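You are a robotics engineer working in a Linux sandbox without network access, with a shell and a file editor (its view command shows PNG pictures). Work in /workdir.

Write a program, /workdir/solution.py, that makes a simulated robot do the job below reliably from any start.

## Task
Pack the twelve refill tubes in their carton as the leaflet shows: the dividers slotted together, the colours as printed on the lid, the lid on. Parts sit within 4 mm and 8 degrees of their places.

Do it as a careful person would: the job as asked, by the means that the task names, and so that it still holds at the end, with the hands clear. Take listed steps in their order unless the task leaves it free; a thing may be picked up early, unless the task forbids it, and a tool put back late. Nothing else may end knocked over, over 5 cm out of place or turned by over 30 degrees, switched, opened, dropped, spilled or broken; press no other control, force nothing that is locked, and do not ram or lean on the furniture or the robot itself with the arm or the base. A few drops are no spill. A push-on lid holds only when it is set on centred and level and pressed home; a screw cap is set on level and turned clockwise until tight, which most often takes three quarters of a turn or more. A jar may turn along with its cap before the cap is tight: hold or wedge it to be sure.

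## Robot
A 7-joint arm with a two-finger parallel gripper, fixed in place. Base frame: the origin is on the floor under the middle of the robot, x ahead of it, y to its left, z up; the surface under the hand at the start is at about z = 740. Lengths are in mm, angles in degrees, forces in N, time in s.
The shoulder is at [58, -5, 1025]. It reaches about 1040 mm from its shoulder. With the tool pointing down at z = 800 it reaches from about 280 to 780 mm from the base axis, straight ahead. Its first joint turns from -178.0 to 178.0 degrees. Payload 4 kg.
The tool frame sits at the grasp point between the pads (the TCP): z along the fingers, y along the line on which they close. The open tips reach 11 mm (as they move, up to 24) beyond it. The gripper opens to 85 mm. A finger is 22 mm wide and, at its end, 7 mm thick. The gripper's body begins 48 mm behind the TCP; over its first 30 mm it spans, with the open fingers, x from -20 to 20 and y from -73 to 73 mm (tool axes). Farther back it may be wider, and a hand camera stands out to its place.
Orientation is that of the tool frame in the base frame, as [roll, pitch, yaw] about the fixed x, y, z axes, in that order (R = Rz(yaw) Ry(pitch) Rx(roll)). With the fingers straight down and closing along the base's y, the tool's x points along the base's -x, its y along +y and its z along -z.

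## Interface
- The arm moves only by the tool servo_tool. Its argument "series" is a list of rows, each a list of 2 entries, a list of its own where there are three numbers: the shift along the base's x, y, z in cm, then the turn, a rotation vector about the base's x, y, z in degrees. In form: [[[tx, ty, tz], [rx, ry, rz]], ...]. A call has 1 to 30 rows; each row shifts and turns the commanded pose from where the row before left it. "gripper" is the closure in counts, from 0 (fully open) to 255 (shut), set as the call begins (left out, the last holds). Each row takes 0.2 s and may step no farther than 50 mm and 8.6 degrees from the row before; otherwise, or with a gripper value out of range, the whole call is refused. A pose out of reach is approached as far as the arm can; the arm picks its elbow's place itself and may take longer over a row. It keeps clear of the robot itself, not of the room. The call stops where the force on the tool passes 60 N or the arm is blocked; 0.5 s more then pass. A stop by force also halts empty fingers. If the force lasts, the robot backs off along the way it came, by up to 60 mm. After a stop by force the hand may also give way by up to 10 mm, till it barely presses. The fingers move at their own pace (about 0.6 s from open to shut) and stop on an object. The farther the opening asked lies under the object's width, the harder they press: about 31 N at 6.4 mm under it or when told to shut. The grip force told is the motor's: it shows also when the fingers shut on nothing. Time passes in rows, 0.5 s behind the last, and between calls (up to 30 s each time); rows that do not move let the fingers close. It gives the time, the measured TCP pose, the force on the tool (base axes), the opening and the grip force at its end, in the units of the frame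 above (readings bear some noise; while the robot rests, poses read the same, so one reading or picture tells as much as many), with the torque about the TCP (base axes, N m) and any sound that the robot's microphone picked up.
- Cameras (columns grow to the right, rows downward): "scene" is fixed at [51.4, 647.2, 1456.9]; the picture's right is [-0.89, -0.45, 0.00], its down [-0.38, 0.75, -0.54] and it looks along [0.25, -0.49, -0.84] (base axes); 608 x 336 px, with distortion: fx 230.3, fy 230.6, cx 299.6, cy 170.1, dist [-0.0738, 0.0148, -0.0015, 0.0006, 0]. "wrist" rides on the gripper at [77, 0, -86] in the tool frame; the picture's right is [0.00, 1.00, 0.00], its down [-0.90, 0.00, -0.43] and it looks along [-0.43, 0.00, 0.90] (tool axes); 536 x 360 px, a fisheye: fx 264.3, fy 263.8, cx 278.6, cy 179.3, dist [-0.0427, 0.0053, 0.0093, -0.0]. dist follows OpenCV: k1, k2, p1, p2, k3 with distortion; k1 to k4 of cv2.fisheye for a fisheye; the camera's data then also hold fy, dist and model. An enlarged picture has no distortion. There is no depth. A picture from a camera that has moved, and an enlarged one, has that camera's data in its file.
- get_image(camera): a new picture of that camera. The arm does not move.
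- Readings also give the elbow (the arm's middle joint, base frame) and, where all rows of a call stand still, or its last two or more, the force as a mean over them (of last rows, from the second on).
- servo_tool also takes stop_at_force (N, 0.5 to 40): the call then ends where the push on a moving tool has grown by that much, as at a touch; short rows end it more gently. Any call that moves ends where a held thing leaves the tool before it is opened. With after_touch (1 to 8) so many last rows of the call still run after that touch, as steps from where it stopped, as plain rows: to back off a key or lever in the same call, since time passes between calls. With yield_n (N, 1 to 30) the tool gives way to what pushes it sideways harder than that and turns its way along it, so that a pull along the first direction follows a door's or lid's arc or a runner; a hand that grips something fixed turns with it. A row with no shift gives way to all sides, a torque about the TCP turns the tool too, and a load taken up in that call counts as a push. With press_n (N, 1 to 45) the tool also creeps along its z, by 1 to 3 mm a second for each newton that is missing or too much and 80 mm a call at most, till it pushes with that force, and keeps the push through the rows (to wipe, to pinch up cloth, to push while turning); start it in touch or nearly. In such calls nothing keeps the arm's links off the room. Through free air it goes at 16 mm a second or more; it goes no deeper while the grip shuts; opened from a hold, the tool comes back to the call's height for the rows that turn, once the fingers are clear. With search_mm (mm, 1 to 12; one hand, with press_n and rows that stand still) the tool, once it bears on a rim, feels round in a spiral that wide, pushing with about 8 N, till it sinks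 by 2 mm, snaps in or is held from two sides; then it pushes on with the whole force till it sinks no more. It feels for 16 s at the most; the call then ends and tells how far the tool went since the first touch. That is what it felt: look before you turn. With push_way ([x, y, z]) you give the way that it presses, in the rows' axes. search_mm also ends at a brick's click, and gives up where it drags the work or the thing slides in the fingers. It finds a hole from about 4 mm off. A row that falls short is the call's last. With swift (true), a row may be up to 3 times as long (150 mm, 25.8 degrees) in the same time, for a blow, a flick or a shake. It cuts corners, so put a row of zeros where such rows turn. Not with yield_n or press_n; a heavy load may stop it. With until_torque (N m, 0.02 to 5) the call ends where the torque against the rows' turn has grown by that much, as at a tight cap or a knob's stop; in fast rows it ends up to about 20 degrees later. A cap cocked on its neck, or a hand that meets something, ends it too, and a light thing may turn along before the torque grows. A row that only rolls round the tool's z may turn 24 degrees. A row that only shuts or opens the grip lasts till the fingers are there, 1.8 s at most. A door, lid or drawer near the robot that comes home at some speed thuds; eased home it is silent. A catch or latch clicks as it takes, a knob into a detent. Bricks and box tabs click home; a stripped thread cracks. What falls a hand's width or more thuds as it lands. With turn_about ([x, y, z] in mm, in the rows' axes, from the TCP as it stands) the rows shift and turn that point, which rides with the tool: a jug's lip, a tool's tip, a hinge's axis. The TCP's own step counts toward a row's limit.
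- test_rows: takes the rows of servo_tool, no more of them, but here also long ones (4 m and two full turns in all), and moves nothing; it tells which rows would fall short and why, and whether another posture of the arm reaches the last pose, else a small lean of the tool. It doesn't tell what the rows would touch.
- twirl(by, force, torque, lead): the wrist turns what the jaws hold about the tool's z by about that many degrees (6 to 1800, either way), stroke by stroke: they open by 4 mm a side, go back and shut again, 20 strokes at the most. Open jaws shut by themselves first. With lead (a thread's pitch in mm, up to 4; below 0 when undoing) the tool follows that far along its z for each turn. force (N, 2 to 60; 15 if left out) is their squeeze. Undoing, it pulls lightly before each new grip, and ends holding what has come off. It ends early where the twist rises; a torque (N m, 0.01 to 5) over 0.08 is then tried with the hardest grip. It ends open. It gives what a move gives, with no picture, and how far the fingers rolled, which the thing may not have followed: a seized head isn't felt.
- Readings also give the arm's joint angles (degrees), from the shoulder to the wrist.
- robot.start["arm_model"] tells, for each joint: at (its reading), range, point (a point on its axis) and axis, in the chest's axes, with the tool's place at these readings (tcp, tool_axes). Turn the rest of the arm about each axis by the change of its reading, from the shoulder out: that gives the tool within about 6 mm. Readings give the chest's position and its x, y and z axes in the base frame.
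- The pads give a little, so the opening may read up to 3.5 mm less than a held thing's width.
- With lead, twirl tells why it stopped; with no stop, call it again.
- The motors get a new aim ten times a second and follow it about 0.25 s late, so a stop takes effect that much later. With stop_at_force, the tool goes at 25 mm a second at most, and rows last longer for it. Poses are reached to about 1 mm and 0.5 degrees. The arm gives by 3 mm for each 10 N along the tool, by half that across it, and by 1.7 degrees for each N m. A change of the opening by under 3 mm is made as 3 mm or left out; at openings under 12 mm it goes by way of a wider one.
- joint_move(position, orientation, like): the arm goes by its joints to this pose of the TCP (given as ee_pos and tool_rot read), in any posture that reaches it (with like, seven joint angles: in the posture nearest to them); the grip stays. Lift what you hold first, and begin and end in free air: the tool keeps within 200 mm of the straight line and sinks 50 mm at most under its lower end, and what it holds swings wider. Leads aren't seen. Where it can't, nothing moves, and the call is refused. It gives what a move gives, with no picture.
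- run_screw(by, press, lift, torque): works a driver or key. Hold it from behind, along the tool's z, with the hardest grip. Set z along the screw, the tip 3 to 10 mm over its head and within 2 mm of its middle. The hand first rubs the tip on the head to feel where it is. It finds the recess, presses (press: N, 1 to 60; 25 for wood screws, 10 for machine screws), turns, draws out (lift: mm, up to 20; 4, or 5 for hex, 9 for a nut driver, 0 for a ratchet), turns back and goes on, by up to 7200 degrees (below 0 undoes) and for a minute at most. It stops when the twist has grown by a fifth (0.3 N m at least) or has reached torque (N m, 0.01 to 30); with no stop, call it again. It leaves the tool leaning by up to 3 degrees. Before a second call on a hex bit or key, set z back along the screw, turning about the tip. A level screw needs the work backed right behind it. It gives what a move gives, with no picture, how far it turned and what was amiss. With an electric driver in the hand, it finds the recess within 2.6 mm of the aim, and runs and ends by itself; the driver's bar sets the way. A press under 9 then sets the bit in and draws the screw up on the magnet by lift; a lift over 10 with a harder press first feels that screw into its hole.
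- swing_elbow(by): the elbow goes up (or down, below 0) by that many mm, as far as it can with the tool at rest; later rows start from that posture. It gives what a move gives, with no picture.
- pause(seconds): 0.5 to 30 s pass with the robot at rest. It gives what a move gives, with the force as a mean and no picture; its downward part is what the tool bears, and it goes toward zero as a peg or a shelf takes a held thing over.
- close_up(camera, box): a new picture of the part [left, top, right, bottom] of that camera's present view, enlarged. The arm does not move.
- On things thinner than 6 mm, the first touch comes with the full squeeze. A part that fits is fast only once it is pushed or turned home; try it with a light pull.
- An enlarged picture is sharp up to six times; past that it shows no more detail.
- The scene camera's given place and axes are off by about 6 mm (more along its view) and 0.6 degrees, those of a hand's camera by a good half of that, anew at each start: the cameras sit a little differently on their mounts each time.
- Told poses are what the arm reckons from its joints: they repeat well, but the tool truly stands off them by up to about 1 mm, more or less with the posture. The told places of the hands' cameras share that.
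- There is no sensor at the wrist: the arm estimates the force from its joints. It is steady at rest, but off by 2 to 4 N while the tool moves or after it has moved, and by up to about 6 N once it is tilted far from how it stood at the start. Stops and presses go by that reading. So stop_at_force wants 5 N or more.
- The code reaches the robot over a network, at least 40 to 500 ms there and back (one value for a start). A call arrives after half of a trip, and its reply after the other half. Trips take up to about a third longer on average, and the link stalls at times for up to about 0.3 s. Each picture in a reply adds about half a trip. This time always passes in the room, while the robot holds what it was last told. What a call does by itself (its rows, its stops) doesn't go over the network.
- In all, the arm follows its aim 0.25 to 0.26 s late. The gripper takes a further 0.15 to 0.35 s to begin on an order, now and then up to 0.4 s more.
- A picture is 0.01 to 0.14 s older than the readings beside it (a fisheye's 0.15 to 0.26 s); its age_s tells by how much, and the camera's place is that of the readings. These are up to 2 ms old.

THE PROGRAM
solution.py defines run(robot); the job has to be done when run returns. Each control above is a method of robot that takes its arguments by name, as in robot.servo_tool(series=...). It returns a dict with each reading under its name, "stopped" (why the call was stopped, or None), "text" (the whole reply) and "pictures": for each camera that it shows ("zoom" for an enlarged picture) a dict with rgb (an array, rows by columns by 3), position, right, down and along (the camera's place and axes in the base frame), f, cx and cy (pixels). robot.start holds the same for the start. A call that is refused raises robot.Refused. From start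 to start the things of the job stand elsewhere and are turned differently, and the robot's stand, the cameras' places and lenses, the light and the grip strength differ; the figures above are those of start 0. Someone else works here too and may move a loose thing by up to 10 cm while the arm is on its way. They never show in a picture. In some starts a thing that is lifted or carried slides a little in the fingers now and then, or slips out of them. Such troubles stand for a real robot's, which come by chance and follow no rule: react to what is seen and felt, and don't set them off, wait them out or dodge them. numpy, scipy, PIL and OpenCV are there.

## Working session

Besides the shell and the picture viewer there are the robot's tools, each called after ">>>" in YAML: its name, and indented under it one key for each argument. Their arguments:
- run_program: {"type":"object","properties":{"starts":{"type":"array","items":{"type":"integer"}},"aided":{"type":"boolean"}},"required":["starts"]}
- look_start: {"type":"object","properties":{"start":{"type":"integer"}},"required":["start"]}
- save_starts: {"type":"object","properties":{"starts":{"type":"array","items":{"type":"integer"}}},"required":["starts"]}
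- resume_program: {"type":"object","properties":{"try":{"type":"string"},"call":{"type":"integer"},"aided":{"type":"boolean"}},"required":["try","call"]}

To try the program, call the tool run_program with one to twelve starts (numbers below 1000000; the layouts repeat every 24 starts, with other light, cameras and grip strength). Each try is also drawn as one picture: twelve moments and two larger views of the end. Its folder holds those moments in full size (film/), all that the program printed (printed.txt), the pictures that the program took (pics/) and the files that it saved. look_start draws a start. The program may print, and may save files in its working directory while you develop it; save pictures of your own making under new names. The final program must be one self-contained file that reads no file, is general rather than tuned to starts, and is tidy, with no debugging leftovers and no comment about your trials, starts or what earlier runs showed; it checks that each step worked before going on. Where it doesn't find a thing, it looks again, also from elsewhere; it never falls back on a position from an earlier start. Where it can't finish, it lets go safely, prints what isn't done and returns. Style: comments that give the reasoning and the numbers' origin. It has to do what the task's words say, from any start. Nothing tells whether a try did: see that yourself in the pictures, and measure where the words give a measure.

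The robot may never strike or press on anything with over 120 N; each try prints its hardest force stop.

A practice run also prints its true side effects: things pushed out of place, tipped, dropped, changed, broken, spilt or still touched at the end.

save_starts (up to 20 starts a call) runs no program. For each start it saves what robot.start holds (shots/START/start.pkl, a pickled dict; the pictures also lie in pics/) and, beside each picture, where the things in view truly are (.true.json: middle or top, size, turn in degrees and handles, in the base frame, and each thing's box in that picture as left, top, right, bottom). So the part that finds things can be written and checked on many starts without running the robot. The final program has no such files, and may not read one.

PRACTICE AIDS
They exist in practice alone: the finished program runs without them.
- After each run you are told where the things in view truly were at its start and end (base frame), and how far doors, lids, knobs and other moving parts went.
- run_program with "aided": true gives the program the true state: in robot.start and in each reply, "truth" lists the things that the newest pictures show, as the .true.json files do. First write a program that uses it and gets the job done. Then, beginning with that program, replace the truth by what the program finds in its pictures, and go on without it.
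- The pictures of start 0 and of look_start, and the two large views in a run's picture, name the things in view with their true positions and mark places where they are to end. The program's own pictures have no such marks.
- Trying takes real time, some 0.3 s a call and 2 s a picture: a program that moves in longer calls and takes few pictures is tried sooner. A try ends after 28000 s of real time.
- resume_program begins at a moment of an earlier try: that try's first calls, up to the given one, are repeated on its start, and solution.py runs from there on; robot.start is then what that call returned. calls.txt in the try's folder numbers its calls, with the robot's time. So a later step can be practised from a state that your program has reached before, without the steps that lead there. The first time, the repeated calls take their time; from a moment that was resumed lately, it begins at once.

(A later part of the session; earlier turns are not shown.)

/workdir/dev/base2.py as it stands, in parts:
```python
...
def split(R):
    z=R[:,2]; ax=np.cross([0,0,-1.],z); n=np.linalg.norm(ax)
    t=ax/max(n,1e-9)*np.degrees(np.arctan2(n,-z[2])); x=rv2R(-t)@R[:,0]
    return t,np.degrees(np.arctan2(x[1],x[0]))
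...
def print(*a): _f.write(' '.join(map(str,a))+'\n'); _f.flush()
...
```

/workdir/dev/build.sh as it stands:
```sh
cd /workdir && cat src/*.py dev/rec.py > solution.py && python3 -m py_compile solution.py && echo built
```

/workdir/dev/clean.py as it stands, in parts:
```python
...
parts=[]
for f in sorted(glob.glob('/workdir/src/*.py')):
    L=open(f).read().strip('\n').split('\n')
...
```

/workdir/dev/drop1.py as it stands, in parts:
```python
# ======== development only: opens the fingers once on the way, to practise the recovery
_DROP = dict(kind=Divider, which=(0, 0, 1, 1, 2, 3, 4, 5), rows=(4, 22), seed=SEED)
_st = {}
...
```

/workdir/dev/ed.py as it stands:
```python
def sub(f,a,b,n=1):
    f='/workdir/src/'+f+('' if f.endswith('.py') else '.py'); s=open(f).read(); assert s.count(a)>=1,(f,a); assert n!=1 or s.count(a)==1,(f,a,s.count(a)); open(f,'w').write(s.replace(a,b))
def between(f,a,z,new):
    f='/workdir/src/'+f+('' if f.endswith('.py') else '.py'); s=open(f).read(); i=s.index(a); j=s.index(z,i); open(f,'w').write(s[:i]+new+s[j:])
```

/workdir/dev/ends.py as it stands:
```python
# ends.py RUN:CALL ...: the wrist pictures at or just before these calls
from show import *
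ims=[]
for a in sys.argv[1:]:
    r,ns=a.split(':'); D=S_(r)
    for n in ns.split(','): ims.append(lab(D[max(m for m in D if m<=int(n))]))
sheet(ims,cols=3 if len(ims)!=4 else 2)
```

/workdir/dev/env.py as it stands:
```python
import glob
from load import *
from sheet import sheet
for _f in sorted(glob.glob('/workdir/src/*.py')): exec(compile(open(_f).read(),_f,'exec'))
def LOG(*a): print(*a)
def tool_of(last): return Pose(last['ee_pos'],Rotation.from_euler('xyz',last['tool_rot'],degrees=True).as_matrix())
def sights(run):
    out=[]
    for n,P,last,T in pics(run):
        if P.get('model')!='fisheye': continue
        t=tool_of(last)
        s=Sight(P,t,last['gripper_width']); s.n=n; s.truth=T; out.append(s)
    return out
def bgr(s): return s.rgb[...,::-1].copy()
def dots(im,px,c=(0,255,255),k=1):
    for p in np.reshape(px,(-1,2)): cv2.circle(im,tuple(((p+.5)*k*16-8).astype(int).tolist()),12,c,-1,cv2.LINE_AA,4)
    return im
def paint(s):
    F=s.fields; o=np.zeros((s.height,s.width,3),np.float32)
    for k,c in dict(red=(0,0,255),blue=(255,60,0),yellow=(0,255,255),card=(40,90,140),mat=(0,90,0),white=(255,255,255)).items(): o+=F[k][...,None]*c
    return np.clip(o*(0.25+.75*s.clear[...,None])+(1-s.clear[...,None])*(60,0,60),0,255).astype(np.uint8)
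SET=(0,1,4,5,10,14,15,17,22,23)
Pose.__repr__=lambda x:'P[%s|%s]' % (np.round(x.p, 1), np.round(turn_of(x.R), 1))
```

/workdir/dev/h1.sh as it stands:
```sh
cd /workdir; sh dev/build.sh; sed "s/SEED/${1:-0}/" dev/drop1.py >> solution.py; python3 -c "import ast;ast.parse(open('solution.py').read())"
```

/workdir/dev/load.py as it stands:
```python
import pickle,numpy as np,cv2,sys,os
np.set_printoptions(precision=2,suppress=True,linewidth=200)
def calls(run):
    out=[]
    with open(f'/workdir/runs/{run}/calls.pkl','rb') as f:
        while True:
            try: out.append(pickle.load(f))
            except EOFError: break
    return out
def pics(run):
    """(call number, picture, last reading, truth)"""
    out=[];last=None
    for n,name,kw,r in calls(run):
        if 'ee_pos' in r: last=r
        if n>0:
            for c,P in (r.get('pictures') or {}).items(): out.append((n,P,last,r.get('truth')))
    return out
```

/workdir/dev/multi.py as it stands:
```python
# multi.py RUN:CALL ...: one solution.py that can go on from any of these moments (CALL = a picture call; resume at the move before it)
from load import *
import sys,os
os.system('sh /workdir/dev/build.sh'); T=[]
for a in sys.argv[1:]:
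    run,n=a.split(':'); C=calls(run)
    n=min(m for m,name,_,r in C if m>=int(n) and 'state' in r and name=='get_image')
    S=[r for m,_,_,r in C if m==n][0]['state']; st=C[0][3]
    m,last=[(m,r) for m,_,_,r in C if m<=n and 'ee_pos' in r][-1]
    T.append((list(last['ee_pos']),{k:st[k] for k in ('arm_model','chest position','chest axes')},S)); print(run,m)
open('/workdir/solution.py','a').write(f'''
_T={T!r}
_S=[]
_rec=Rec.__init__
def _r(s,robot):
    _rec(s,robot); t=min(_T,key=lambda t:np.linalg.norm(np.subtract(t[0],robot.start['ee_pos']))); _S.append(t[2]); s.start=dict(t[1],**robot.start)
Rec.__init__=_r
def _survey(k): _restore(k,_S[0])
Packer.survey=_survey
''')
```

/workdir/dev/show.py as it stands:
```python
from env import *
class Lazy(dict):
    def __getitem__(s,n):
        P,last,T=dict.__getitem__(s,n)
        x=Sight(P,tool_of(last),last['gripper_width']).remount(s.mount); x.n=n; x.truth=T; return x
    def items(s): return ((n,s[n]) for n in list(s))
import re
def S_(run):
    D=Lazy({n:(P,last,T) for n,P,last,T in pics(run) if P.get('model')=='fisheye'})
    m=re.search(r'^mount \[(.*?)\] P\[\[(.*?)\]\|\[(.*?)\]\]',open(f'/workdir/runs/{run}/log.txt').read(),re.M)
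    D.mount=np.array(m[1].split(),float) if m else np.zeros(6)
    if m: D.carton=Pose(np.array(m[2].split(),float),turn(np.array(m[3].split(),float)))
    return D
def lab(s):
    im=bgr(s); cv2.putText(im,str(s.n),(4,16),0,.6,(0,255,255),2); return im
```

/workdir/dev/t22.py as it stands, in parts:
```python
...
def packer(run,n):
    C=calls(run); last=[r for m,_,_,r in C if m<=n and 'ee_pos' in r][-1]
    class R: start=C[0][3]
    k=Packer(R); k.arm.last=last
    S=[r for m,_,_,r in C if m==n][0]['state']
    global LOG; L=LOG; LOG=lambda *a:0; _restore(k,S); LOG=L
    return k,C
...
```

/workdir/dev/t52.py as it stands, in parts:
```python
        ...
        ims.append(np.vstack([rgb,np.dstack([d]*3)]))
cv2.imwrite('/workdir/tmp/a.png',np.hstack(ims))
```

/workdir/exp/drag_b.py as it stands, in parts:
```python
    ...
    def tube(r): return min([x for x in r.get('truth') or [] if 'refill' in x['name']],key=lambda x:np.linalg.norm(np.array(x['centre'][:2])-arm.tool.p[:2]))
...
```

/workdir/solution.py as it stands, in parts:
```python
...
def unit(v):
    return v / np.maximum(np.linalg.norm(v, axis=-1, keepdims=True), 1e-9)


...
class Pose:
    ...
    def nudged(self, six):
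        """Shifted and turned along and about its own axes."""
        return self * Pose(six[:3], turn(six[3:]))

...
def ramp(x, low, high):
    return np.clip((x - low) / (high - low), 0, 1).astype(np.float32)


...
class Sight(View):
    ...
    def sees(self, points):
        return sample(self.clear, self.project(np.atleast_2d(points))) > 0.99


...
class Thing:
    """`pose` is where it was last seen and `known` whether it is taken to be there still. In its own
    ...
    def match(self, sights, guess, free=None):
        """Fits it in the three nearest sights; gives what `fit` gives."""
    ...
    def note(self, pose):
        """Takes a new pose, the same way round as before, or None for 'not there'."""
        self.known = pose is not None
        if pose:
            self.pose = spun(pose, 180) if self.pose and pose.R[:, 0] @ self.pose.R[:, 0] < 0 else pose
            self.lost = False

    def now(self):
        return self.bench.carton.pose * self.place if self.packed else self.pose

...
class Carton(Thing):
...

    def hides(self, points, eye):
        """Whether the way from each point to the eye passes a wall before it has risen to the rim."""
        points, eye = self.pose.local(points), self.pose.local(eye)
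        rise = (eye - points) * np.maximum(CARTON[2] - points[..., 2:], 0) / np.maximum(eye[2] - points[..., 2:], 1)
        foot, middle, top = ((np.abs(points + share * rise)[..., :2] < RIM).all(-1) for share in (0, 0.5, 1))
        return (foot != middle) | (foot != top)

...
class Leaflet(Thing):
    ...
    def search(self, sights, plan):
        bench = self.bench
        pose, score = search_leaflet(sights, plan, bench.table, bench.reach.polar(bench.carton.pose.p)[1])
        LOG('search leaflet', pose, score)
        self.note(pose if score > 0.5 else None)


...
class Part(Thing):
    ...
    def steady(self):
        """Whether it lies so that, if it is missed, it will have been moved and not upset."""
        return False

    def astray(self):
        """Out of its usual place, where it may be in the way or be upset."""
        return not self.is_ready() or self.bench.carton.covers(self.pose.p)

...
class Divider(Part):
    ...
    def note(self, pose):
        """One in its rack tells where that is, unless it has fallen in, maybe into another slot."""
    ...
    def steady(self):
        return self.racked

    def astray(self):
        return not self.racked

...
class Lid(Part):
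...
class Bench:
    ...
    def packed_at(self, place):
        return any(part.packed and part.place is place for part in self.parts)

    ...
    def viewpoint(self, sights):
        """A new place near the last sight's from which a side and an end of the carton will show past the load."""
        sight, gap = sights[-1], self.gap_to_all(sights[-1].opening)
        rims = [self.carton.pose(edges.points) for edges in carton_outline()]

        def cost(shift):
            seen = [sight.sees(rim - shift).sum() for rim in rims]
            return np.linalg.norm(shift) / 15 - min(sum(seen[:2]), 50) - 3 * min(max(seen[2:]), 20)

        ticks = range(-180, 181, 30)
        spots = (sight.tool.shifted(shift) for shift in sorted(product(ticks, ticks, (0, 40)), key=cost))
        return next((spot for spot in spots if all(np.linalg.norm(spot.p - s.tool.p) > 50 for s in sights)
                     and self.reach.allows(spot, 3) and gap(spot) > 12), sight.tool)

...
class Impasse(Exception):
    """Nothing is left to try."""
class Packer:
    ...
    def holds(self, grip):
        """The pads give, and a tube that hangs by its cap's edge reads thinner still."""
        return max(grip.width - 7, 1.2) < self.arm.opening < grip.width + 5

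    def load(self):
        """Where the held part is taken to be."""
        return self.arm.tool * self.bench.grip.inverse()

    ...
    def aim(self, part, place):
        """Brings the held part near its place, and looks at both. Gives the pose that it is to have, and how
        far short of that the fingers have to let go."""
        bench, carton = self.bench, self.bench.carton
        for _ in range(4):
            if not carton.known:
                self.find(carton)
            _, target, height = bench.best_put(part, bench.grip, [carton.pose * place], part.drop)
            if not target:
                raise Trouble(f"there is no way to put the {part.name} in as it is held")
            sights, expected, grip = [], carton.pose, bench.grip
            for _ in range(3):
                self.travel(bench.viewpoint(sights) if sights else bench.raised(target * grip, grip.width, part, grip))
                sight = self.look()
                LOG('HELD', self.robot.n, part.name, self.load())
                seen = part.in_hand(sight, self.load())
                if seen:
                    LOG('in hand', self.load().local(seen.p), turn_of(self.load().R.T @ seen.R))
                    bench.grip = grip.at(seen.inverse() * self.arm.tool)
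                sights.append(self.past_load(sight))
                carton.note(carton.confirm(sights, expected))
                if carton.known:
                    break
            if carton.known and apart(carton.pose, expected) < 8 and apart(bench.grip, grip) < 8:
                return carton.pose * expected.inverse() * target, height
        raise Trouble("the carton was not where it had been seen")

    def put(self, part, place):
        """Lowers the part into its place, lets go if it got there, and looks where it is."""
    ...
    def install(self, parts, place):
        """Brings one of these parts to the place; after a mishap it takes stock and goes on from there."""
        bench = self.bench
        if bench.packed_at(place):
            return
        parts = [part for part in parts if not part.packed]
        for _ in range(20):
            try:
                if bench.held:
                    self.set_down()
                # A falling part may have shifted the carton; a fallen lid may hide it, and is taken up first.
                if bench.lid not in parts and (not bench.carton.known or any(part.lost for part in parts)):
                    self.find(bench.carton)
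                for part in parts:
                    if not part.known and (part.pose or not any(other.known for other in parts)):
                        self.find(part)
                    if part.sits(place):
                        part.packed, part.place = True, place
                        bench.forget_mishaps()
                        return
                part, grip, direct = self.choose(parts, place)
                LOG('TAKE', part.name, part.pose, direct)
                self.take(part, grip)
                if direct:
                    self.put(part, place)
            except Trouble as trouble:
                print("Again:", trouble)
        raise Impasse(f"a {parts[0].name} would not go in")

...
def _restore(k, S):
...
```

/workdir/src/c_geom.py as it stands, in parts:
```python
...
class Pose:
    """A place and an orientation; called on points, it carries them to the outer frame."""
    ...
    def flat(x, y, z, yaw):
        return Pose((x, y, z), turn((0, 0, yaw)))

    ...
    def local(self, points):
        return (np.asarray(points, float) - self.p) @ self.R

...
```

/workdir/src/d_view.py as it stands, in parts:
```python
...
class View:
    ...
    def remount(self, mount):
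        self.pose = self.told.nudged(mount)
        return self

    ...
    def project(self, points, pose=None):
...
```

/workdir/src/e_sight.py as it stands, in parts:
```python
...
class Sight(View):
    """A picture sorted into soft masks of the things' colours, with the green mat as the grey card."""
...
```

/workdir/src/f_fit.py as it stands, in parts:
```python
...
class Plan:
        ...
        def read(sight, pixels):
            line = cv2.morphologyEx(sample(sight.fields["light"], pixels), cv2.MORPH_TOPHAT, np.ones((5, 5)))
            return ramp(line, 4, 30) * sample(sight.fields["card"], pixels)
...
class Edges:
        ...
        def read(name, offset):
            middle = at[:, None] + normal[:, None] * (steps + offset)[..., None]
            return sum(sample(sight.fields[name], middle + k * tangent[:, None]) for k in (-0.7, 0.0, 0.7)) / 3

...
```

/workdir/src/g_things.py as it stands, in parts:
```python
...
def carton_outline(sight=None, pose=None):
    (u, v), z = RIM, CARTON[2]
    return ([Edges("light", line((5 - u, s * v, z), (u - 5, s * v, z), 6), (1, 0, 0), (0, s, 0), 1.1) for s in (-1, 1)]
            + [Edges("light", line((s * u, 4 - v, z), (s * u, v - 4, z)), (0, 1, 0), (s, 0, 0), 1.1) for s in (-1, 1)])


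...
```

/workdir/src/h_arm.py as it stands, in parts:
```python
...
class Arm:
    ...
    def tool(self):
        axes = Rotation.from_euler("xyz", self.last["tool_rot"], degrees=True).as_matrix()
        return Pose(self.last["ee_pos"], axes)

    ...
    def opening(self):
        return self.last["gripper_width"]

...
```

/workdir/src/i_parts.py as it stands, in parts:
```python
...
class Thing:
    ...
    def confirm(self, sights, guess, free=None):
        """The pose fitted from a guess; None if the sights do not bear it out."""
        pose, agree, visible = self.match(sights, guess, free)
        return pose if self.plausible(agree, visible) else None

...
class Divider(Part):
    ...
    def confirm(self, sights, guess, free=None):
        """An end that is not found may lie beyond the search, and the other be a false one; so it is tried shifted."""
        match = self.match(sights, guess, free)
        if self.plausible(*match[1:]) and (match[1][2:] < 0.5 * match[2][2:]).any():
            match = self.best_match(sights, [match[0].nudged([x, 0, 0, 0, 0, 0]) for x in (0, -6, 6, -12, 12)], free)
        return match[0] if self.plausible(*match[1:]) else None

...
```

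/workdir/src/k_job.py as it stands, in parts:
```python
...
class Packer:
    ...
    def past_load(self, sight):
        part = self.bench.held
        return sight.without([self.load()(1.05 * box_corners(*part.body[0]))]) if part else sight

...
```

>>> run_program:
  starts: [1017]
  aided: true

```text
start 1017: the program ran to its end; ended at 767 s after 430 calls; force stops 0; side effects: none; picture: runs/067_start1017/film.png
truly, at the start (base frame, mm): tube carton middle [446.0, 541.0, 775.0], turned -50.0 degrees; short divider middle [81.0, 624.0, 770.0], turned 68.0 degrees; short divider middle [110.0, 613.0, 770.0], turned 68.0 degrees; short divider middle [140.0, 601.0, 770.0], turned 68.0 degrees; short divider middle [170.0, 589.0, 770.0], turned 68.0 degrees; short divider middle [200.0, 577.0, 770.0], turned 68.0 degrees; long divider middle [204.0, 704.0, 770.0], turned -39.0 degrees; red refill tube middle [659.0, 211.0, 770.0], turned -43.0 degrees; blue refill tube middle [652.0, 322.0, 770.0], turned 125.0 degrees; yellow refill tube middle [659.0, 422.0, 770.0], turned 164.0 degrees; yellow refill tube middle [713.0, 253.0, 770.0], turned -100.0 degrees; red refill tube middle [395.0, 404.0, 770.0], turned 138.0 degrees; blue refill tube middle [308.0, 363.0, 770.0], turned -62.0 degrees; blue refill tube middle [540.0, 328.0, 770.0], turned -38.0 degrees; red refill tube middle [562.0, 130.0, 770.0], turned 16.0 degrees; yellow refill tube middle [422.0, 275.0, 770.0], turned -98.0 degrees
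truly, at the end (base frame, mm): tube carton middle [448.0, 541.0, 775.0], turned -50.0 degrees; tube carton lid middle [449.0, 540.0, 812.0], turned -50.0 degrees; leaflet middle [697.0, 717.0, 873.0], turned -40.0 degrees; long divider holder middle [205.0, 704.0, 752.0], turned -39.0 degrees; short divider holder middle [143.0, 599.0, 752.0], turned 69.0 degrees
Packed.
```

```bash
cd /workdir; L=runs/067_start1017/log.txt; n=$(grep -n '^TAKE lid' $L | head -1 | cut -d: -f1); tail -n +$((n-1)) $L | grep -E '^(plan|TAKE|HELD|in hand|  fit carton|search carton|left|PRINT|placed)' | cut -c1-130 | head -60; grep -E '^(search lid|  fit lid)' $L | head -3 | cut -c1-100
```

```text
plan lid P[[254.2 841.5 767.1]|[  0.    0.  132.8]] 18.4 [15. 39.  0.] [-15.69   2.48  31.95]
TAKE lid P[[254.2 841.5 767.1]|[  0.    0.  132.8]] True
HELD 359 lid P[[448.7 540.3 869.1]|[ -0.2   0.2 130.2]]
in hand [-0.46  0.06 -0.02] [0.04 0.38 0.02]
  fit carton [0. 0. 0.] [0. 0. 0.] [0 0 0 0] [0 0 0 0] False
HELD 361 lid P[[298.4 420.6 869.4]|[ -0.6   0.6 129.8]]
in hand [0.02 0.08 0.08] [-0.08 -0.04  0.01]
  fit carton [-0.02  0.26  0.  ] [0.   0.   0.77] [19 10  0  0] [32 29  0 24] False
HELD 363 lid P[[239.  420.7 869.1]|[ -0.6   0.5 129.8]]
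in hand [ 0.02 -0.04 -0.05] [-0.06  0.02 -0.05]
  fit carton [-0.52  0.35  0.  ] [0.   0.   0.49] [35 29  0 10] [55 55  0 48] False
search carton P[[448.5 541.1 740.1]|[  0.   0. 130.]] 0.12
  fit carton [ 0.68 -0.64  0.  ] [0.   0.   0.07] [ 7 22  0 23] [ 7 22  0 24] True
  fit carton [ 0.85 -0.19  0.  ] [ 0.   0.  -0.2] [ 7 22  0 23] [ 7 22  0 24] True
search carton P[[447.9 540.7 740.1]|[  0.   0. 130.]] 0.18
  fit carton [ 0.68 -0.64  0.  ] [0.   0.   0.07] [ 7 22  0 23] [ 7 22  0 24] True
  fit carton [ 0.76 -1.02  0.  ] [ 0.    0.   -0.19] [ 7 22  0 23] [ 7 22  0 24] True
search carton P[[445.6 539.5 740.1]|[  0.    0.  127.5]] 0.18
  fit carton [ 0.68 -0.64  0.  ] [0.   0.   0.07] [ 7 22  0 23] [ 7 22  0 24] True
  fit carton [ 0.37 -3.49  0.  ] [0.   0.   2.31] [ 7 22  0 23] [ 7 22  0 24] True
search carton P[[446.5 540.1 740.1]|[  0.    0.  127.5]] 0.18
  fit carton [ 0.68 -0.64  0.  ] [0.   0.   0.07] [ 7 22  0 23] [ 7 22  0 24] True
  fit carton [ 0.4  -2.41  0.  ] [0.   0.   2.31] [ 7 22  0 23] [ 7 22  0 24] True
search carton P[[445.4 538.6 740.1]|[  0.    0.  127.5]] 0.18
  fit carton [ 0.33 -1.35  0.  ] [0.   0.   0.32] [17 25  0 12] [18 28  0 24] True
  fit carton [ 0.67 -4.89  0.  ] [0.   0.   2.55] [17 25  0 12] [18 28  0 24] True
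search carton P[[444.5 537.8 740.1]|[  0.    0.  127.5]] 0.13
  fit carton [ 0.33 -1.35  0.  ] [0.   0.   0.32] [17 25  0 12] [18 28  0 24] True
  fit carton [ 0.65 -6.11  0.  ] [0.   0.   2.55] [17 25  0 12] [18 28  0 24] True
search carton P[[449.  541.5 740.1]|[  0.   0. 130.]] 0.22
  fit carton [ 2.01 -0.5   0.  ] [0.   0.   0.03] [45 46 18 16] [58 48 21 31] True
  fit carton [2.21 0.49 0.  ] [ 0.    0.   -0.24] [45 46 18 16] [58 48 21 31] True
HELD 379 lid P[[447.4 542.3 869.1]|[  0.1  -0.2 129.9]]
in hand [ 0.12 -0.46  0.02] [-0.79 -0.11 -0.18]
  fit carton [0. 0. 0.] [0. 0. 0.] [0 0 0 0] [0 0 0 0] False
HELD 381 lid P[[297.1 392.5 868.9]|[ -0.2  -1.1 129.8]]
in hand [-0.07  0.12 -0.05] [-0.02  0.07  0.06]
  fit carton [-0.04  1.94  0.  ] [0.   0.   0.39] [24 30  0  0] [35 40  0 24] False
HELD 383 lid P[[266.8 362.4 909.3]|[ -0.3  -1.1 129.8]]
in hand [-0.02  0.01  0.04] [-0.03 -0.02  0.02]
  fit carton [-0.04  1.95  0.  ] [0.   0.   0.22] [37 54  0  0] [70 76  0 48] False
search carton P[[447.7 540.7 740.1]|[  0.   0. 130.]] 0.12
  fit carton [-1.15 -0.16  0.  ] [ 0.    0.   -0.02] [ 6 22  0 24] [ 6 22  0 24] True
  fit carton [ 0.83 -1.1   0.  ] [ 0.    0.   -0.26] [ 6 22  0 24] [ 6 22  0 24] True
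search carton P[[449.1 542.5 740.1]|[  0.   0. 130.]] 0.17
  fit carton [-1.15 -0.16  0.  ] [ 0.    0.   -0.02] [ 6 22  0 24] [ 6 22  0 24] True
  fit carton [0.32 1.06 0.  ] [ 0.    0.   -0.26] [ 6 22  0 24] [ 6 22  0 24] True
search carton P[[446.6 540.5 740.1]|[  0.    0.  127.5]] 0.18
  fit carton [-1.15 -0.16  0.  ] [ 0.    0.   -0.02] [ 6 22  0 24] [ 6 22  0 24] True
  fit carton [ 0.33 -2.06  0.  ] [0.   0.   2.24] [ 6 22  0 24] [ 6 22  0 24] True
search carton P[[447.7 541.  740.1]|[  0.   0. 130.]] 0.18
  fit carton [-1.15 -0.16  0.  ] [ 0.    0.   -0.02] [ 6 22  0 24] [ 6 22  0 24] True
  fit carton [ 0.61 -0.92  0.  ] [ 0.    0.   -0.26] [ 6 22  0 24] [ 6 22  0 24] True
search carton P[[447.  539.9 740.1]|[  0.   0. 130.]] 0.16
  fit carton [-1.89 -1.29  0.  ] [0.   0.   0.42] [16 24  0  3] [16 26  0 24] False
  fit carton [ 0.23 -3.3   0.  ] [0.   0.   0.17] [16 24  0  3] [16 26  0 24] False
search carton P[[445.4 538.3 740.1]|[  0.    0.  127.5]] 0.13
  fit carton [-1.89 -1.29  0.  ] [0.   0.   0.42] [16 24  0  3] [16 26  0 24] False
  fit carton [ 0.68 -5.55  0.  ] [0.   0.   2.67] [16 23  0  3] [16 26  0 24] False
search carton P[[447.  544.2 740.1]|[  0.   0. 130.]] 0.23
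search lid P[[254.6 840.3 767.1]|[  0.   0. 132.]] 0.93
  fit lid [ 1.2  -0.55  0.  ] [0.   0.   0.77] [27 24  9  9 20 22 24 24  8  5 17 12] [30 24 24 24 24
  fit lid [-0.37  1.4   0.  ] [0.   0.   0.04] [ 0 10 10 12 12 12  0  6 12 12 12 12] [ 0 10 12 12 12
```

```bash
cd /workdir/dev; python3 - <<'E'
from ed import *
sub('j_bench','''        """A new place near the last sight's from which a side and an end of the carton will show past the load."""
''','''        """A new place near the last sight's from which a side and an end of the carton will show past the load.
        Seen from under 45 degrees the rim begins to merge with its wall, so such points count for less."""
''')
sub('j_bench','''            seen = [sight.sees(rim - shift).sum() for rim in rims]
''','''            seen = [sight.sees(rim - shift) @ ramp(unit(sight.pose.p + shift - rim)[:, 2], 0.35, 0.7) for rim in rims]
''')
sub('j_bench','product(ticks, ticks, (0, 40))','product(ticks, ticks, (0, 40, 90, 150))')
E
python3 multi.py 067_start1017:359; cat > lidput.py <<'E'
def _survey2(k):
    _restore(k,_S[0])
    try: k.put(k.bench.held, Lid.places[0])
    except Trouble as t: print(t)
    k.install([k.bench.lid], Lid.places[0])
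    raise Impasse('test over')
Packer.survey=_survey2
E
cat lidput.py >> ../solution.py
```

```text
built
067_start1017 358
```

>>> resume_program:
  try: "067_start1017"
  call: 358
  aided: true

```text
start 1017: the program ran to its end; ended at 2338 s after 813 calls; force stops 0; side effects: none; picture: runs/068_start1017/film.png
truly, at the start (base frame, mm): tube carton middle [446.0, 541.0, 775.0], turned -50.0 degrees; short divider middle [81.0, 624.0, 770.0], turned 68.0 degrees; short divider middle [110.0, 613.0, 770.0], turned 68.0 degrees; short divider middle [140.0, 601.0, 770.0], turned 68.0 degrees; short divider middle [170.0, 589.0, 770.0], turned 68.0 degrees; short divider middle [200.0, 577.0, 770.0], turned 68.0 degrees; long divider middle [204.0, 704.0, 770.0], turned -39.0 degrees; red refill tube middle [659.0, 211.0, 770.0], turned -43.0 degrees; blue refill tube middle [652.0, 322.0, 770.0], turned 125.0 degrees; yellow refill tube middle [659.0, 422.0, 770.0], turned 164.0 degrees; yellow refill tube middle [713.0, 253.0, 770.0], turned -100.0 degrees; red refill tube middle [395.0, 404.0, 770.0], turned 138.0 degrees; blue refill tube middle [308.0, 363.0, 770.0], turned -62.0 degrees; blue refill tube middle [540.0, 328.0, 770.0], turned -38.0 degrees; red refill tube middle [562.0, 130.0, 770.0], turned 16.0 degrees; yellow refill tube middle [422.0, 275.0, 770.0], turned -98.0 degrees
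truly, at the end (base frame, mm): tube carton middle [448.0, 541.0, 775.0], turned -50.0 degrees; tube carton lid middle [447.0, 539.0, 812.0], turned -50.0 degrees; leaflet middle [697.0, 717.0, 873.0], turned -40.0 degrees; long divider holder middle [205.0, 704.0, 752.0], turned -39.0 degrees; short divider holder middle [143.0, 599.0, 752.0], turned 69.0 degrees
the lid missed its place, 22 mm short of home
Again: the carton was not where it had been seen
Again: the carton was not where it had been seen
Again: the carton was not where it had been seen
Again: the carton was not where it had been seen
Again: the carton was not where it had been seen
Again: the carton was not where it had been seen
Again: the carton was not where it had been seen
Stopped (Impasse): test over
Packed.
```

```bash
cd /workdir; L=$(ls -d runs/068*)/log.txt; grep -E '^(plan|TAKE|HELD|in hand|  fit carton|search carton|left|PRINT|placed)' $L | cut -c1-130 | head -24; cd dev; python3 ends.py 068_start1017:4,6 > /dev/null
```

```text
HELD 2 lid P[[447.6 541.1 869.2]|[ -0.2   0.2 129.7]]
in hand [-0.48  0.07 -0.03] [0.02 0.38 0.03]
  fit carton [0. 0. 0.] [0. 0. 0.] [0 0 0 0] [0 0 0 0] False
HELD 4 lid P[[327.8 360.9 908.7]|[ -0.2   0.1 129.6]]
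in hand [ 0.03 -0.02  0.06] [-0.07 -0.03 -0.06]
  fit carton [-0.53 -1.61  0.  ] [ 0.    0.   -0.77] [13  0 14  0] [43  0 15 17] False
HELD 6 lid P[[238.1 211.  999.3]|[ -0.2  -0.  129.4]]
in hand [-0.02  0.18 -0.01] [-0.01  0.01  0.06]
  fit carton [-1.17 -0.36  0.  ] [ 0.  0. -0.] [17 24 38  0] [86 43 40 39] False
search carton P[[448.5 541.1 740.1]|[  0.   0. 130.]] 0.13
  fit carton [ 0.82 -0.58  0.  ] [0.   0.   0.05] [ 8 22  0 24] [ 8 22  0 24] True
  fit carton [ 1.   -0.13  0.  ] [ 0.    0.   -0.22] [ 8 22  0 24] [ 8 22  0 24] True
search carton P[[445.3 540.7 740.1]|[  0.    0.  127.5]] 0.19
  fit carton [ 0.82 -0.58  0.  ] [0.   0.   0.05] [ 8 22  0 24] [ 8 22  0 24] True
  fit carton [-0.58 -2.91  0.  ] [0.   0.   2.28] [ 8 22  0 24] [ 8 22  0 24] True
search carton P[[448.1 542.  740.1]|[  0.   0. 130.]] 0.19
  fit carton [ 0.82 -0.58  0.  ] [0.   0.   0.05] [ 8 22  0 24] [ 8 22  0 24] True
  fit carton [0.06 0.06 0.  ] [ 0.    0.   -0.22] [ 8 22  0 24] [ 8 22  0 24] True
search carton P[[446.5 540.1 740.1]|[  0.    0.  127.5]] 0.19
  fit carton [ 0.82 -0.58  0.  ] [0.   0.   0.05] [ 8 22  0 24] [ 8 22  0 24] True
  fit carton [ 0.55 -2.37  0.  ] [0.   0.   2.28] [ 8 22  0 24] [ 8 22  0 24] True
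search carton P[[447.9 541.1 740.1]|[  0.   0. 130.]] 0.16
  fit carton [ 0.15 -1.81  0.  ] [0.   0.   0.43] [16 23  0  3] [18 27  0 24] False
  fit carton [-0.03 -1.88  0.  ] [0.   0.   0.16] [16 23  0  3] [18 27  0 24] False
```

```bash
cd /workdir/dev; cat t22.py | head -20; cat > t71.py <<'E'
from load import *
import re
src=''.join(open(f).read() for f in sorted(__import__('glob').glob('/workdir/src/*.py')))
def LOG(*a): pass
exec(src)
T=[]
for a in sys.argv[1:]:
    run,ns=a.split(':'); C=calls(run)
    for n in map(int,ns.split(',')):
        last=[r for m,_,_,r in C if m<=n and 'ee_pos' in r][-1]; r=[r for m,_,_,r in C if m==n][0]; S=r['state']
        tool=Pose(last['ee_pos'],Rotation.from_euler('xyz',last['tool_rot'],degrees=True).as_matrix())
        s=Sight(r['pictures']['wrist'],tool,last['gripper_width']).remount(np.array(S['mount']))
        carton=Pose(*S['things'][19][0]); im=cv2.resize(s.rgb[...,::-1],None,fx=1.2,fy=1.2,interpolation=cv2.INTER_CUBIC)
        for k,e in enumerate(carton_outline()):
            for p in s.project(carton(e.points))[::3]: cv2.circle(im,tuple(((p+.5)*1.2-.5).round().astype(int)),0,[(0,255,0),(255,255,0),(255,0,255),(255,255,255)][k],-1)
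        cv2.putText(im,str(n),(2,14),0,0.5,(0,255,255),1); T.append(im)
cv2.imwrite('/workdir/tmp/a.png',np.vstack([np.hstack(T[i:i+2]) for i in range(0,len(T),2)]))
E
python3 t71.py 068_start1017:4,6 067_start1017:361,383
```

```text
# replays the way faults
from env import *
import re,os,time
src=open('/workdir/dev/rec.py').read(); exec(src[src.index('def _things'):src.index('class Rec')])
def packer(run,n):
    C=calls(run); last=[r for m,_,_,r in C if m<=n and 'ee_pos' in r][-1]
    class R: start=C[0][3]
    k=Packer(R); k.arm.last=last
    S=[r for m,_,_,r in C if m==n][0]['state']
    global LOG; L=LOG; LOG=lambda *a:0; _restore(k,S); LOG=L
    return k,C
if __name__=='__main__':
  for run in sorted(os.listdir('/workdir/runs')):
    if run[:3] not in ('024','029'): continue
    L=open(f'/workdir/runs/{run}/log.txt').read().split('\n')
    for i,l in enumerate(L):
        if l.startswith('way fault'):
            n=int(re.match(r'  #(\d+)',L[i+1]).group(1)); k,C=packer(run,n); k.arm.last=[r for m,_,_,r in C if m<n and 'ee_pos' in r][-1]
            m=n
            while len(C[m][2].get('series',[]))==30: m+=1
```

View /workdir/tmp/a.png

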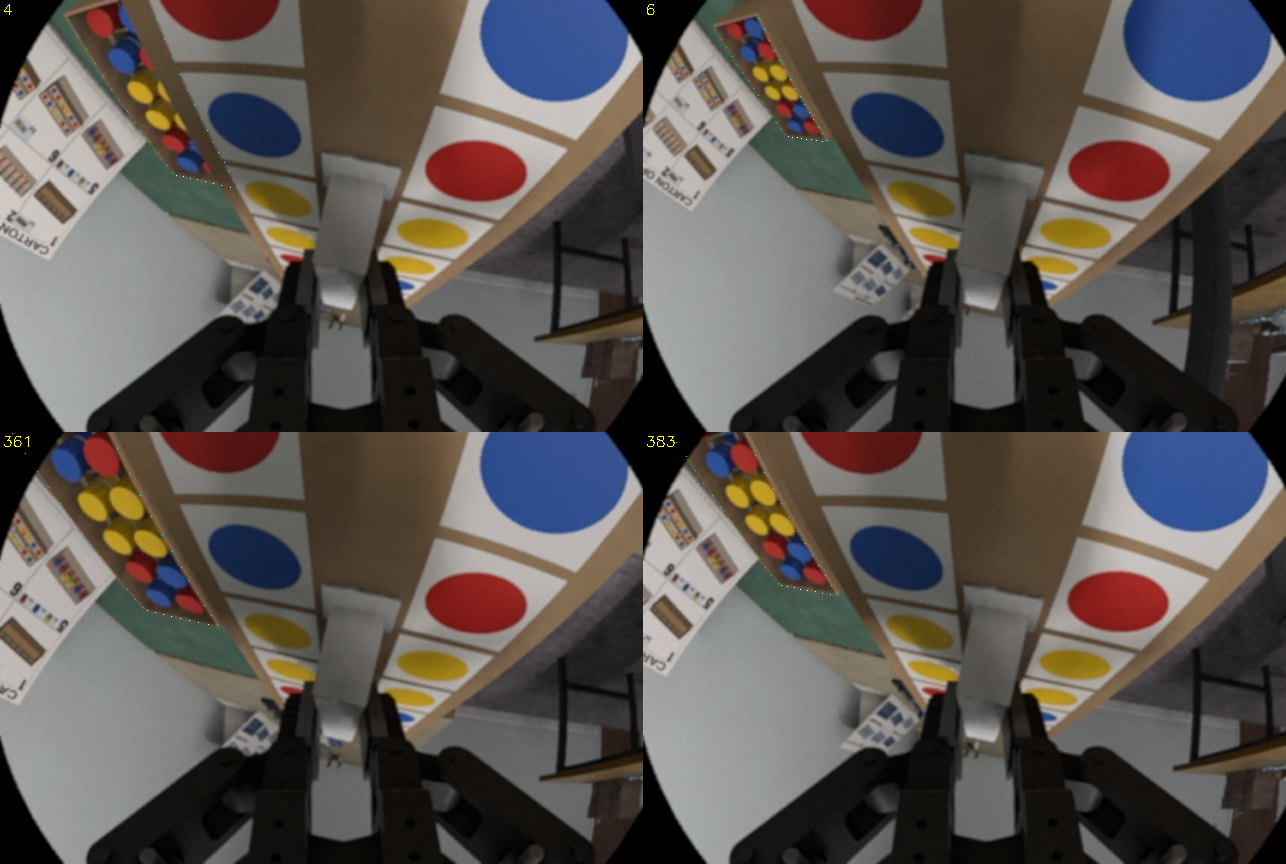

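```bash
cd /workdir/dev; python3 - <<'E'
from ed import *
sub('j_bench','''load.
        Seen from under 45 degrees the rim begins to merge with its wall, so such points count for less."""
''','''load."""
''')
sub('j_bench','''sight.sees(rim - shift) @ ramp(unit(sight.pose.p + shift - rim)[:, 2], 0.35, 0.7) for''','''sight.sees(rim - shift).sum() for''')
sub('j_bench','product(ticks, ticks, (0, 40, 90, 150))','product(ticks, ticks, (0, 40))')
E
sed -n '/^class Tube/,/def search/p' ../src/i_parts.py | tail -22; sed -n '/^def tube_outline/,/^def /p' ../src/g_things.py | head -30
cat > t72.py <<'E'
from t22 import *
import glob
out=[]
for d in sorted(glob.glob('/workdir/runs/04[678]*'))+glob.glob('/workdir/runs/067*'):
    run=os.path.basename(d); L=open(d+'/log.txt').read().split('\n')
    ns=[int(l.split()[1]) for l in L if l.startswith('HELD') and ' lid ' in l][:2]
    if len(ns)<2: continue
    k,C=packer(run,ns[1]); b=k.bench; sights=[]
    for n in ns:
        k.arm.last=[r for m,_,_,r in C if m<=n and 'ee_pos' in r][-1]; r=[r for m,_,_,r in C if m==n][0]
        sights.append(k.past_load(Sight(r['pictures']['wrist'],k.arm.tool,k.arm.opening,k.mat).remount(k.mount)))
    T=[t for m,_,_,r in C if m<=ns[1] for t in r.get('truth') or [] if t['name']=='tube carton'][-1]
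    true=Pose.flat(*T['centre'][:2],740,b.carton.pose.yaw)
    rim=b.carton.confirm(sights,b.carton.pose)
    t0=time.time(); P=[(t,t.confirm(sights,t.pose)) for t in b.tubes]; t0=time.time()-t0
    mv=np.array([p.p-t.pose.p for t,p in P if p]).reshape(-1,3)
    e0=true.local(b.carton.pose.p)[:2]; e1=true.local(rim.p)[:2] if rim else np.full(2,np.nan)
    out.append([*e0,*e1,len(mv),np.median(np.linalg.norm(mv,axis=1)) if len(mv) else np.nan,t0])
    if not rim or len(mv)<4 or out[-1][5]>2.5: print(run,np.round(out[-1],1))
o=np.array(out); print(len(o),'rms inspect',np.sqrt((o[:,:2]**2).mean(0)),'rms rim',np.sqrt(np.nanmean(o[:,2:4]**2,0)),'max',np.abs(o[:,:2]).max(0),np.nanmax(np.abs(o[:,2:4]),0))
print('caps seen',np.percentile(o[:,4],[0,10,50,100]),'moved',np.nanpercentile(o[:,5],[0,50,90,100]),'time',o[:,6].mean())
E
python3 t72.py 2>&1 | tail -24
```

```text
    def __init__(self, bench, colour):
        super().__init__(bench)
        self.colour, self.name = colour, colour + " tube"

    def free(self, pose):
        return UPRIGHT if stands(pose) else FLAT

    def outline(self, sight, pose):
        """In a cell only the cap shows."""
        carton = self.bench.carton
        in_cell = stands(pose) and carton.covers(pose.p) and pose.p[2] < carton.pose.p[2] + TUBE_HEIGHT
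        return tube_outline(self.colour, sight, pose)[:1 if in_cell else 3]

    @staticmethod
    def plausible(agree, visible):
        """Glare may hide the cap's edge, and another tube the foot."""
        if agree[1:].sum() >= max(20, 0.85 * visible[1:].sum()):
            return True
        return agree.sum() >= max(8, 0.5 * visible.sum()) and agree[0] >= 0.25 * visible[0]

    def search(self, sights, plan):
def tube_outline(colour, sight, pose):
    """The coloured silhouette: the outer arcs of the cap's top and the label's foot, and the two sides."""
    eye, out, top = pose.local(sight.pose.p), ring(1, 36), TUBE_HEIGHT / 2
    edges = []
    for radius, z, end in ((TUBE_RADIUS, top - 0.5, 1), (BODY_RADIUS, LABEL - top, -1)):
        arc = out[(out @ eye > radius) != (end * (eye[2] - z) > 0)]
        edges.append(Edges("lit " + colour, radius * arc + UP * z, np.cross(UP, arc), arc))
    away = np.hypot(*eye[:2])
    side = np.degrees(np.arccos(min(TUBE_RADIUS / away, 1)))
    levels = [(TUBE_RADIUS, z) for z in (26, 22, 18)] + [(BODY_RADIUS, z) for z in (2, -4, -10, -16)]
    spots = [(r * heading(bearing(eye) + s * side), z) for s in (-1, 1) for r, z in levels if away > 40]
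    points = np.array([p + UP * z for p, z in spots]).reshape(-1, 3)
    return edges + [Edges("lit " + colour, points, UP, unit(points * (1, 1, 0)))]


def search_tubes(sights, plan, table, colour):
  fit blue tube [ 1.66 -0.03  0.  ] [0. 0. 0.] [18] [18] True
  fit blue tube [-1.62  0.73  0.  ] [0. 0. 0.] [11] [11] True
  fit blue tube [-1.87  1.05  0.  ] [0. 0. 0.] [18] [18] True
  fit yellow tube [-3.02  1.28  0.  ] [0. 0. 0.] [19] [19] True
  fit yellow tube [ 3.08 -1.35  0.  ] [0. 0. 0.] [18] [18] True
  fit yellow tube [ 2.55 -0.62  0.  ] [0. 0. 0.] [18] [18] True
  fit yellow tube [-1.85 -0.41  0.  ] [0. 0. 0.] [19] [19] True
048_start98 [-0.3  0.7  nan  nan 12.   2.7  0.1]
  fit carton [-0.03  0.85  0.  ] [0.   0.   0.32] [19 13  0  0] [32 19  0 24] False
  fit red tube [0. 0. 0.] [0. 0. 0.] [0] [0] False
  fit red tube [0.87 2.8  0.  ] [0. 0. 0.] [18] [18] True
  fit red tube [0.88 2.82 0.  ] [0. 0. 0.] [19] [19] True
  fit red tube [1.01 1.58 0.  ] [0. 0. 0.] [19] [19] True
  fit blue tube [1.   0.92 0.  ] [0. 0. 0.] [13] [13] True
  fit blue tube [0.17 0.89 0.  ] [0. 0. 0.] [18] [19] True
  fit blue tube [0.46 0.51 0.  ] [0. 0. 0.] [18] [18] True
  fit blue tube [0. 0. 0.] [0. 0. 0.] [0] [0] False
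  fit yellow tube [-0.34  1.35  0.  ] [0. 0. 0.] [18] [19] True
  fit yellow tube [0.54 1.4  0.  ] [0. 0. 0.] [18] [18] True
  fit yellow tube [0.4  0.99 0.  ] [0. 0. 0.] [18] [18] True
  fit yellow tube [-0.08 -0.01  0.  ] [0. 0. 0.] [19] [19] True
067_start1017 [-0.1 -0.   nan  nan 10.   1.4  0.1]
37 rms inspect [0.58 0.54] rms rim [1.12 0.88] max [1.43 1.73] [3.16 1.74]
caps seen [ 2.   7.6  9.  12. ] moved [0.36 0.94 2.03 3.15] time 0.07998811232077109
```

```bash
cd /workdir/dev; python3 - <<'E'
from ed import *
sub('i_parts','''    def hides(self, points, eye):
        """Whether the way''','''    def stays(self, sights):
        """Whether the packed tubes' caps bear out its pose. They may stand 2.5 mm off their cells' middles."""
        found = [(tube.confirm(sights, tube.now()), tube.now()) for tube in self.bench.tubes]
        offsets = [np.linalg.norm(seen.p - due.p) for seen, due in found if seen]
        return len(offsets) >= 5 and np.median(offsets) < 4

    def hides(self, points, eye):
        """Whether the way''')
sub('k_job','''                carton.note(carton.confirm(sights, expected))
                if carton.known:
''','''                # Past the lid the rim shows poorly, so the pose seen with an empty hand is kept if it still holds.
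                carton.note(expected if part is bench.lid and carton.stays(sights) else carton.confirm(sights, expected))
                if carton.known:
''')
sub('k_job','''                carton.note(expected if part is bench.lid and carton.stays(sights) else carton.confirm(sights, expected))
''','''                stays = part is bench.lid and carton.stays(sights)
                carton.note(expected if stays else carton.confirm(sights, expected))
''')
sub('k_job','''                if bench.lid not in parts and (not bench.carton.known or any(part.lost for part in parts)):
''','''                hidden = lid in parts and not (lid.known and lid.steady() and not lid.astray())
                if not hidden and (not bench.carton.known or any(part.lost for part in parts)):
''')
sub('k_job','''        bench = self.bench
        if bench.packed_at(place):
''','''        bench, lid = self.bench, self.bench.lid
        if bench.packed_at(place):
''')
E
cat > t73.py <<'E'
from t22 import *
import glob,env
res={0:[],'x':[],'y':[],'r':[],'cell':[]}
Thing.match.__globals__['LOG']=lambda *a:0
for d in sorted(glob.glob('/workdir/runs/04[678]*'))+glob.glob('/workdir/runs/067*'):
    run=os.path.basename(d); L=open(d+'/log.txt').read().split('\n')
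    ns=[int(l.split()[1]) for l in L if l.startswith('HELD') and ' lid ' in l][:2]
    if len(ns)<2: continue
    k,C=packer(run,ns[1]); b=k.bench; sights=[]
    for n in ns:
        k.arm.last=[r for m,_,_,r in C if m<=n and 'ee_pos' in r][-1]; r=[r for m,_,_,r in C if m==n][0]
        sights.append(k.past_load(Sight(r['pictures']['wrist'],k.arm.tool,k.arm.opening,k.mat).remount(k.mount)))
    p=b.carton.pose
    for key,six in ((0,[0]*6),('x',[7,0,0,0,0,0]),('y',[0,-7,0,0,0,0]),('r',[0,0,0,0,0,7]),('cell',[20,15,0,0,0,0])):
        b.carton.pose=p.nudged(six); res[key].append(bool(b.carton.stays(sights)))
print({k:f'{sum(v)}/{len(v)}' for k,v in res.items()})
E
python3 t73.py 2>&1 | tail -1;  python3 multi.py 067_start1017:359; cat lidput.py >> ../solution.py
```

```text
{0: '35/37', 'x': '0/37', 'y': '0/37', 'r': '0/37', 'cell': '0/37'}
built
067_start1017 358
```

>>> resume_program:
  try: "067_start1017"
  call: 358
  aided: true

```text
start 1017: the program ran to its end; ended at 644 s after 12 calls; force stops 0; side effects: none; picture: runs/069_start1017/film.png
truly, at the start (base frame, mm): tube carton middle [446.0, 541.0, 775.0], turned -50.0 degrees; short divider middle [81.0, 624.0, 770.0], turned 68.0 degrees; short divider middle [110.0, 613.0, 770.0], turned 68.0 degrees; short divider middle [140.0, 601.0, 770.0], turned 68.0 degrees; short divider middle [170.0, 589.0, 770.0], turned 68.0 degrees; short divider middle [200.0, 577.0, 770.0], turned 68.0 degrees; long divider middle [204.0, 704.0, 770.0], turned -39.0 degrees; red refill tube middle [659.0, 211.0, 770.0], turned -43.0 degrees; blue refill tube middle [652.0, 322.0, 770.0], turned 125.0 degrees; yellow refill tube middle [659.0, 422.0, 770.0], turned 164.0 degrees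; yellow refill tube middle [713.0, 253.0, 770.0], turned -100.0 degrees; red refill tube middle [395.0, 404.0, 770.0], turned 138.0 degrees; blue refill tube middle [308.0, 363.0, 770.0], turned -62.0 degrees; blue refill tube middle [540.0, 328.0, 770.0], turned -38.0 degrees; red refill tube middle [562.0, 130.0, 770.0], turned 16.0 degrees; yellow refill tube middle [422.0, 275.0, 770.0], turned -98.0 degrees
truly, at the end (base frame, mm): tube carton middle [448.0, 541.0, 775.0], turned -50.0 degrees; tube carton lid middle [449.0, 541.0, 812.0], turned -50.0 degrees; leaflet middle [697.0, 717.0, 873.0], turned -40.0 degrees; long divider holder middle [205.0, 704.0, 752.0], turned -39.0 degrees; short divider holder middle [143.0, 599.0, 752.0], turned 69.0 degrees
Stopped (Impasse): test over
Packed.
```

```bash
cd /workdir; cp -r src src_v8; sh dev/h1.sh 3; sed -i 's/_DROP = dict(kind=Divider, which=(0, 0, 1, 1, 2, 3, 4, 5)/_DROP = dict(kind=Lid, which=(0,)/' solution.py; grep -n '^_DROP' solution.py
```

```text
built
2488:_DROP = dict(kind=Lid, which=(0,), rows=(4, 22), seed=3)
```

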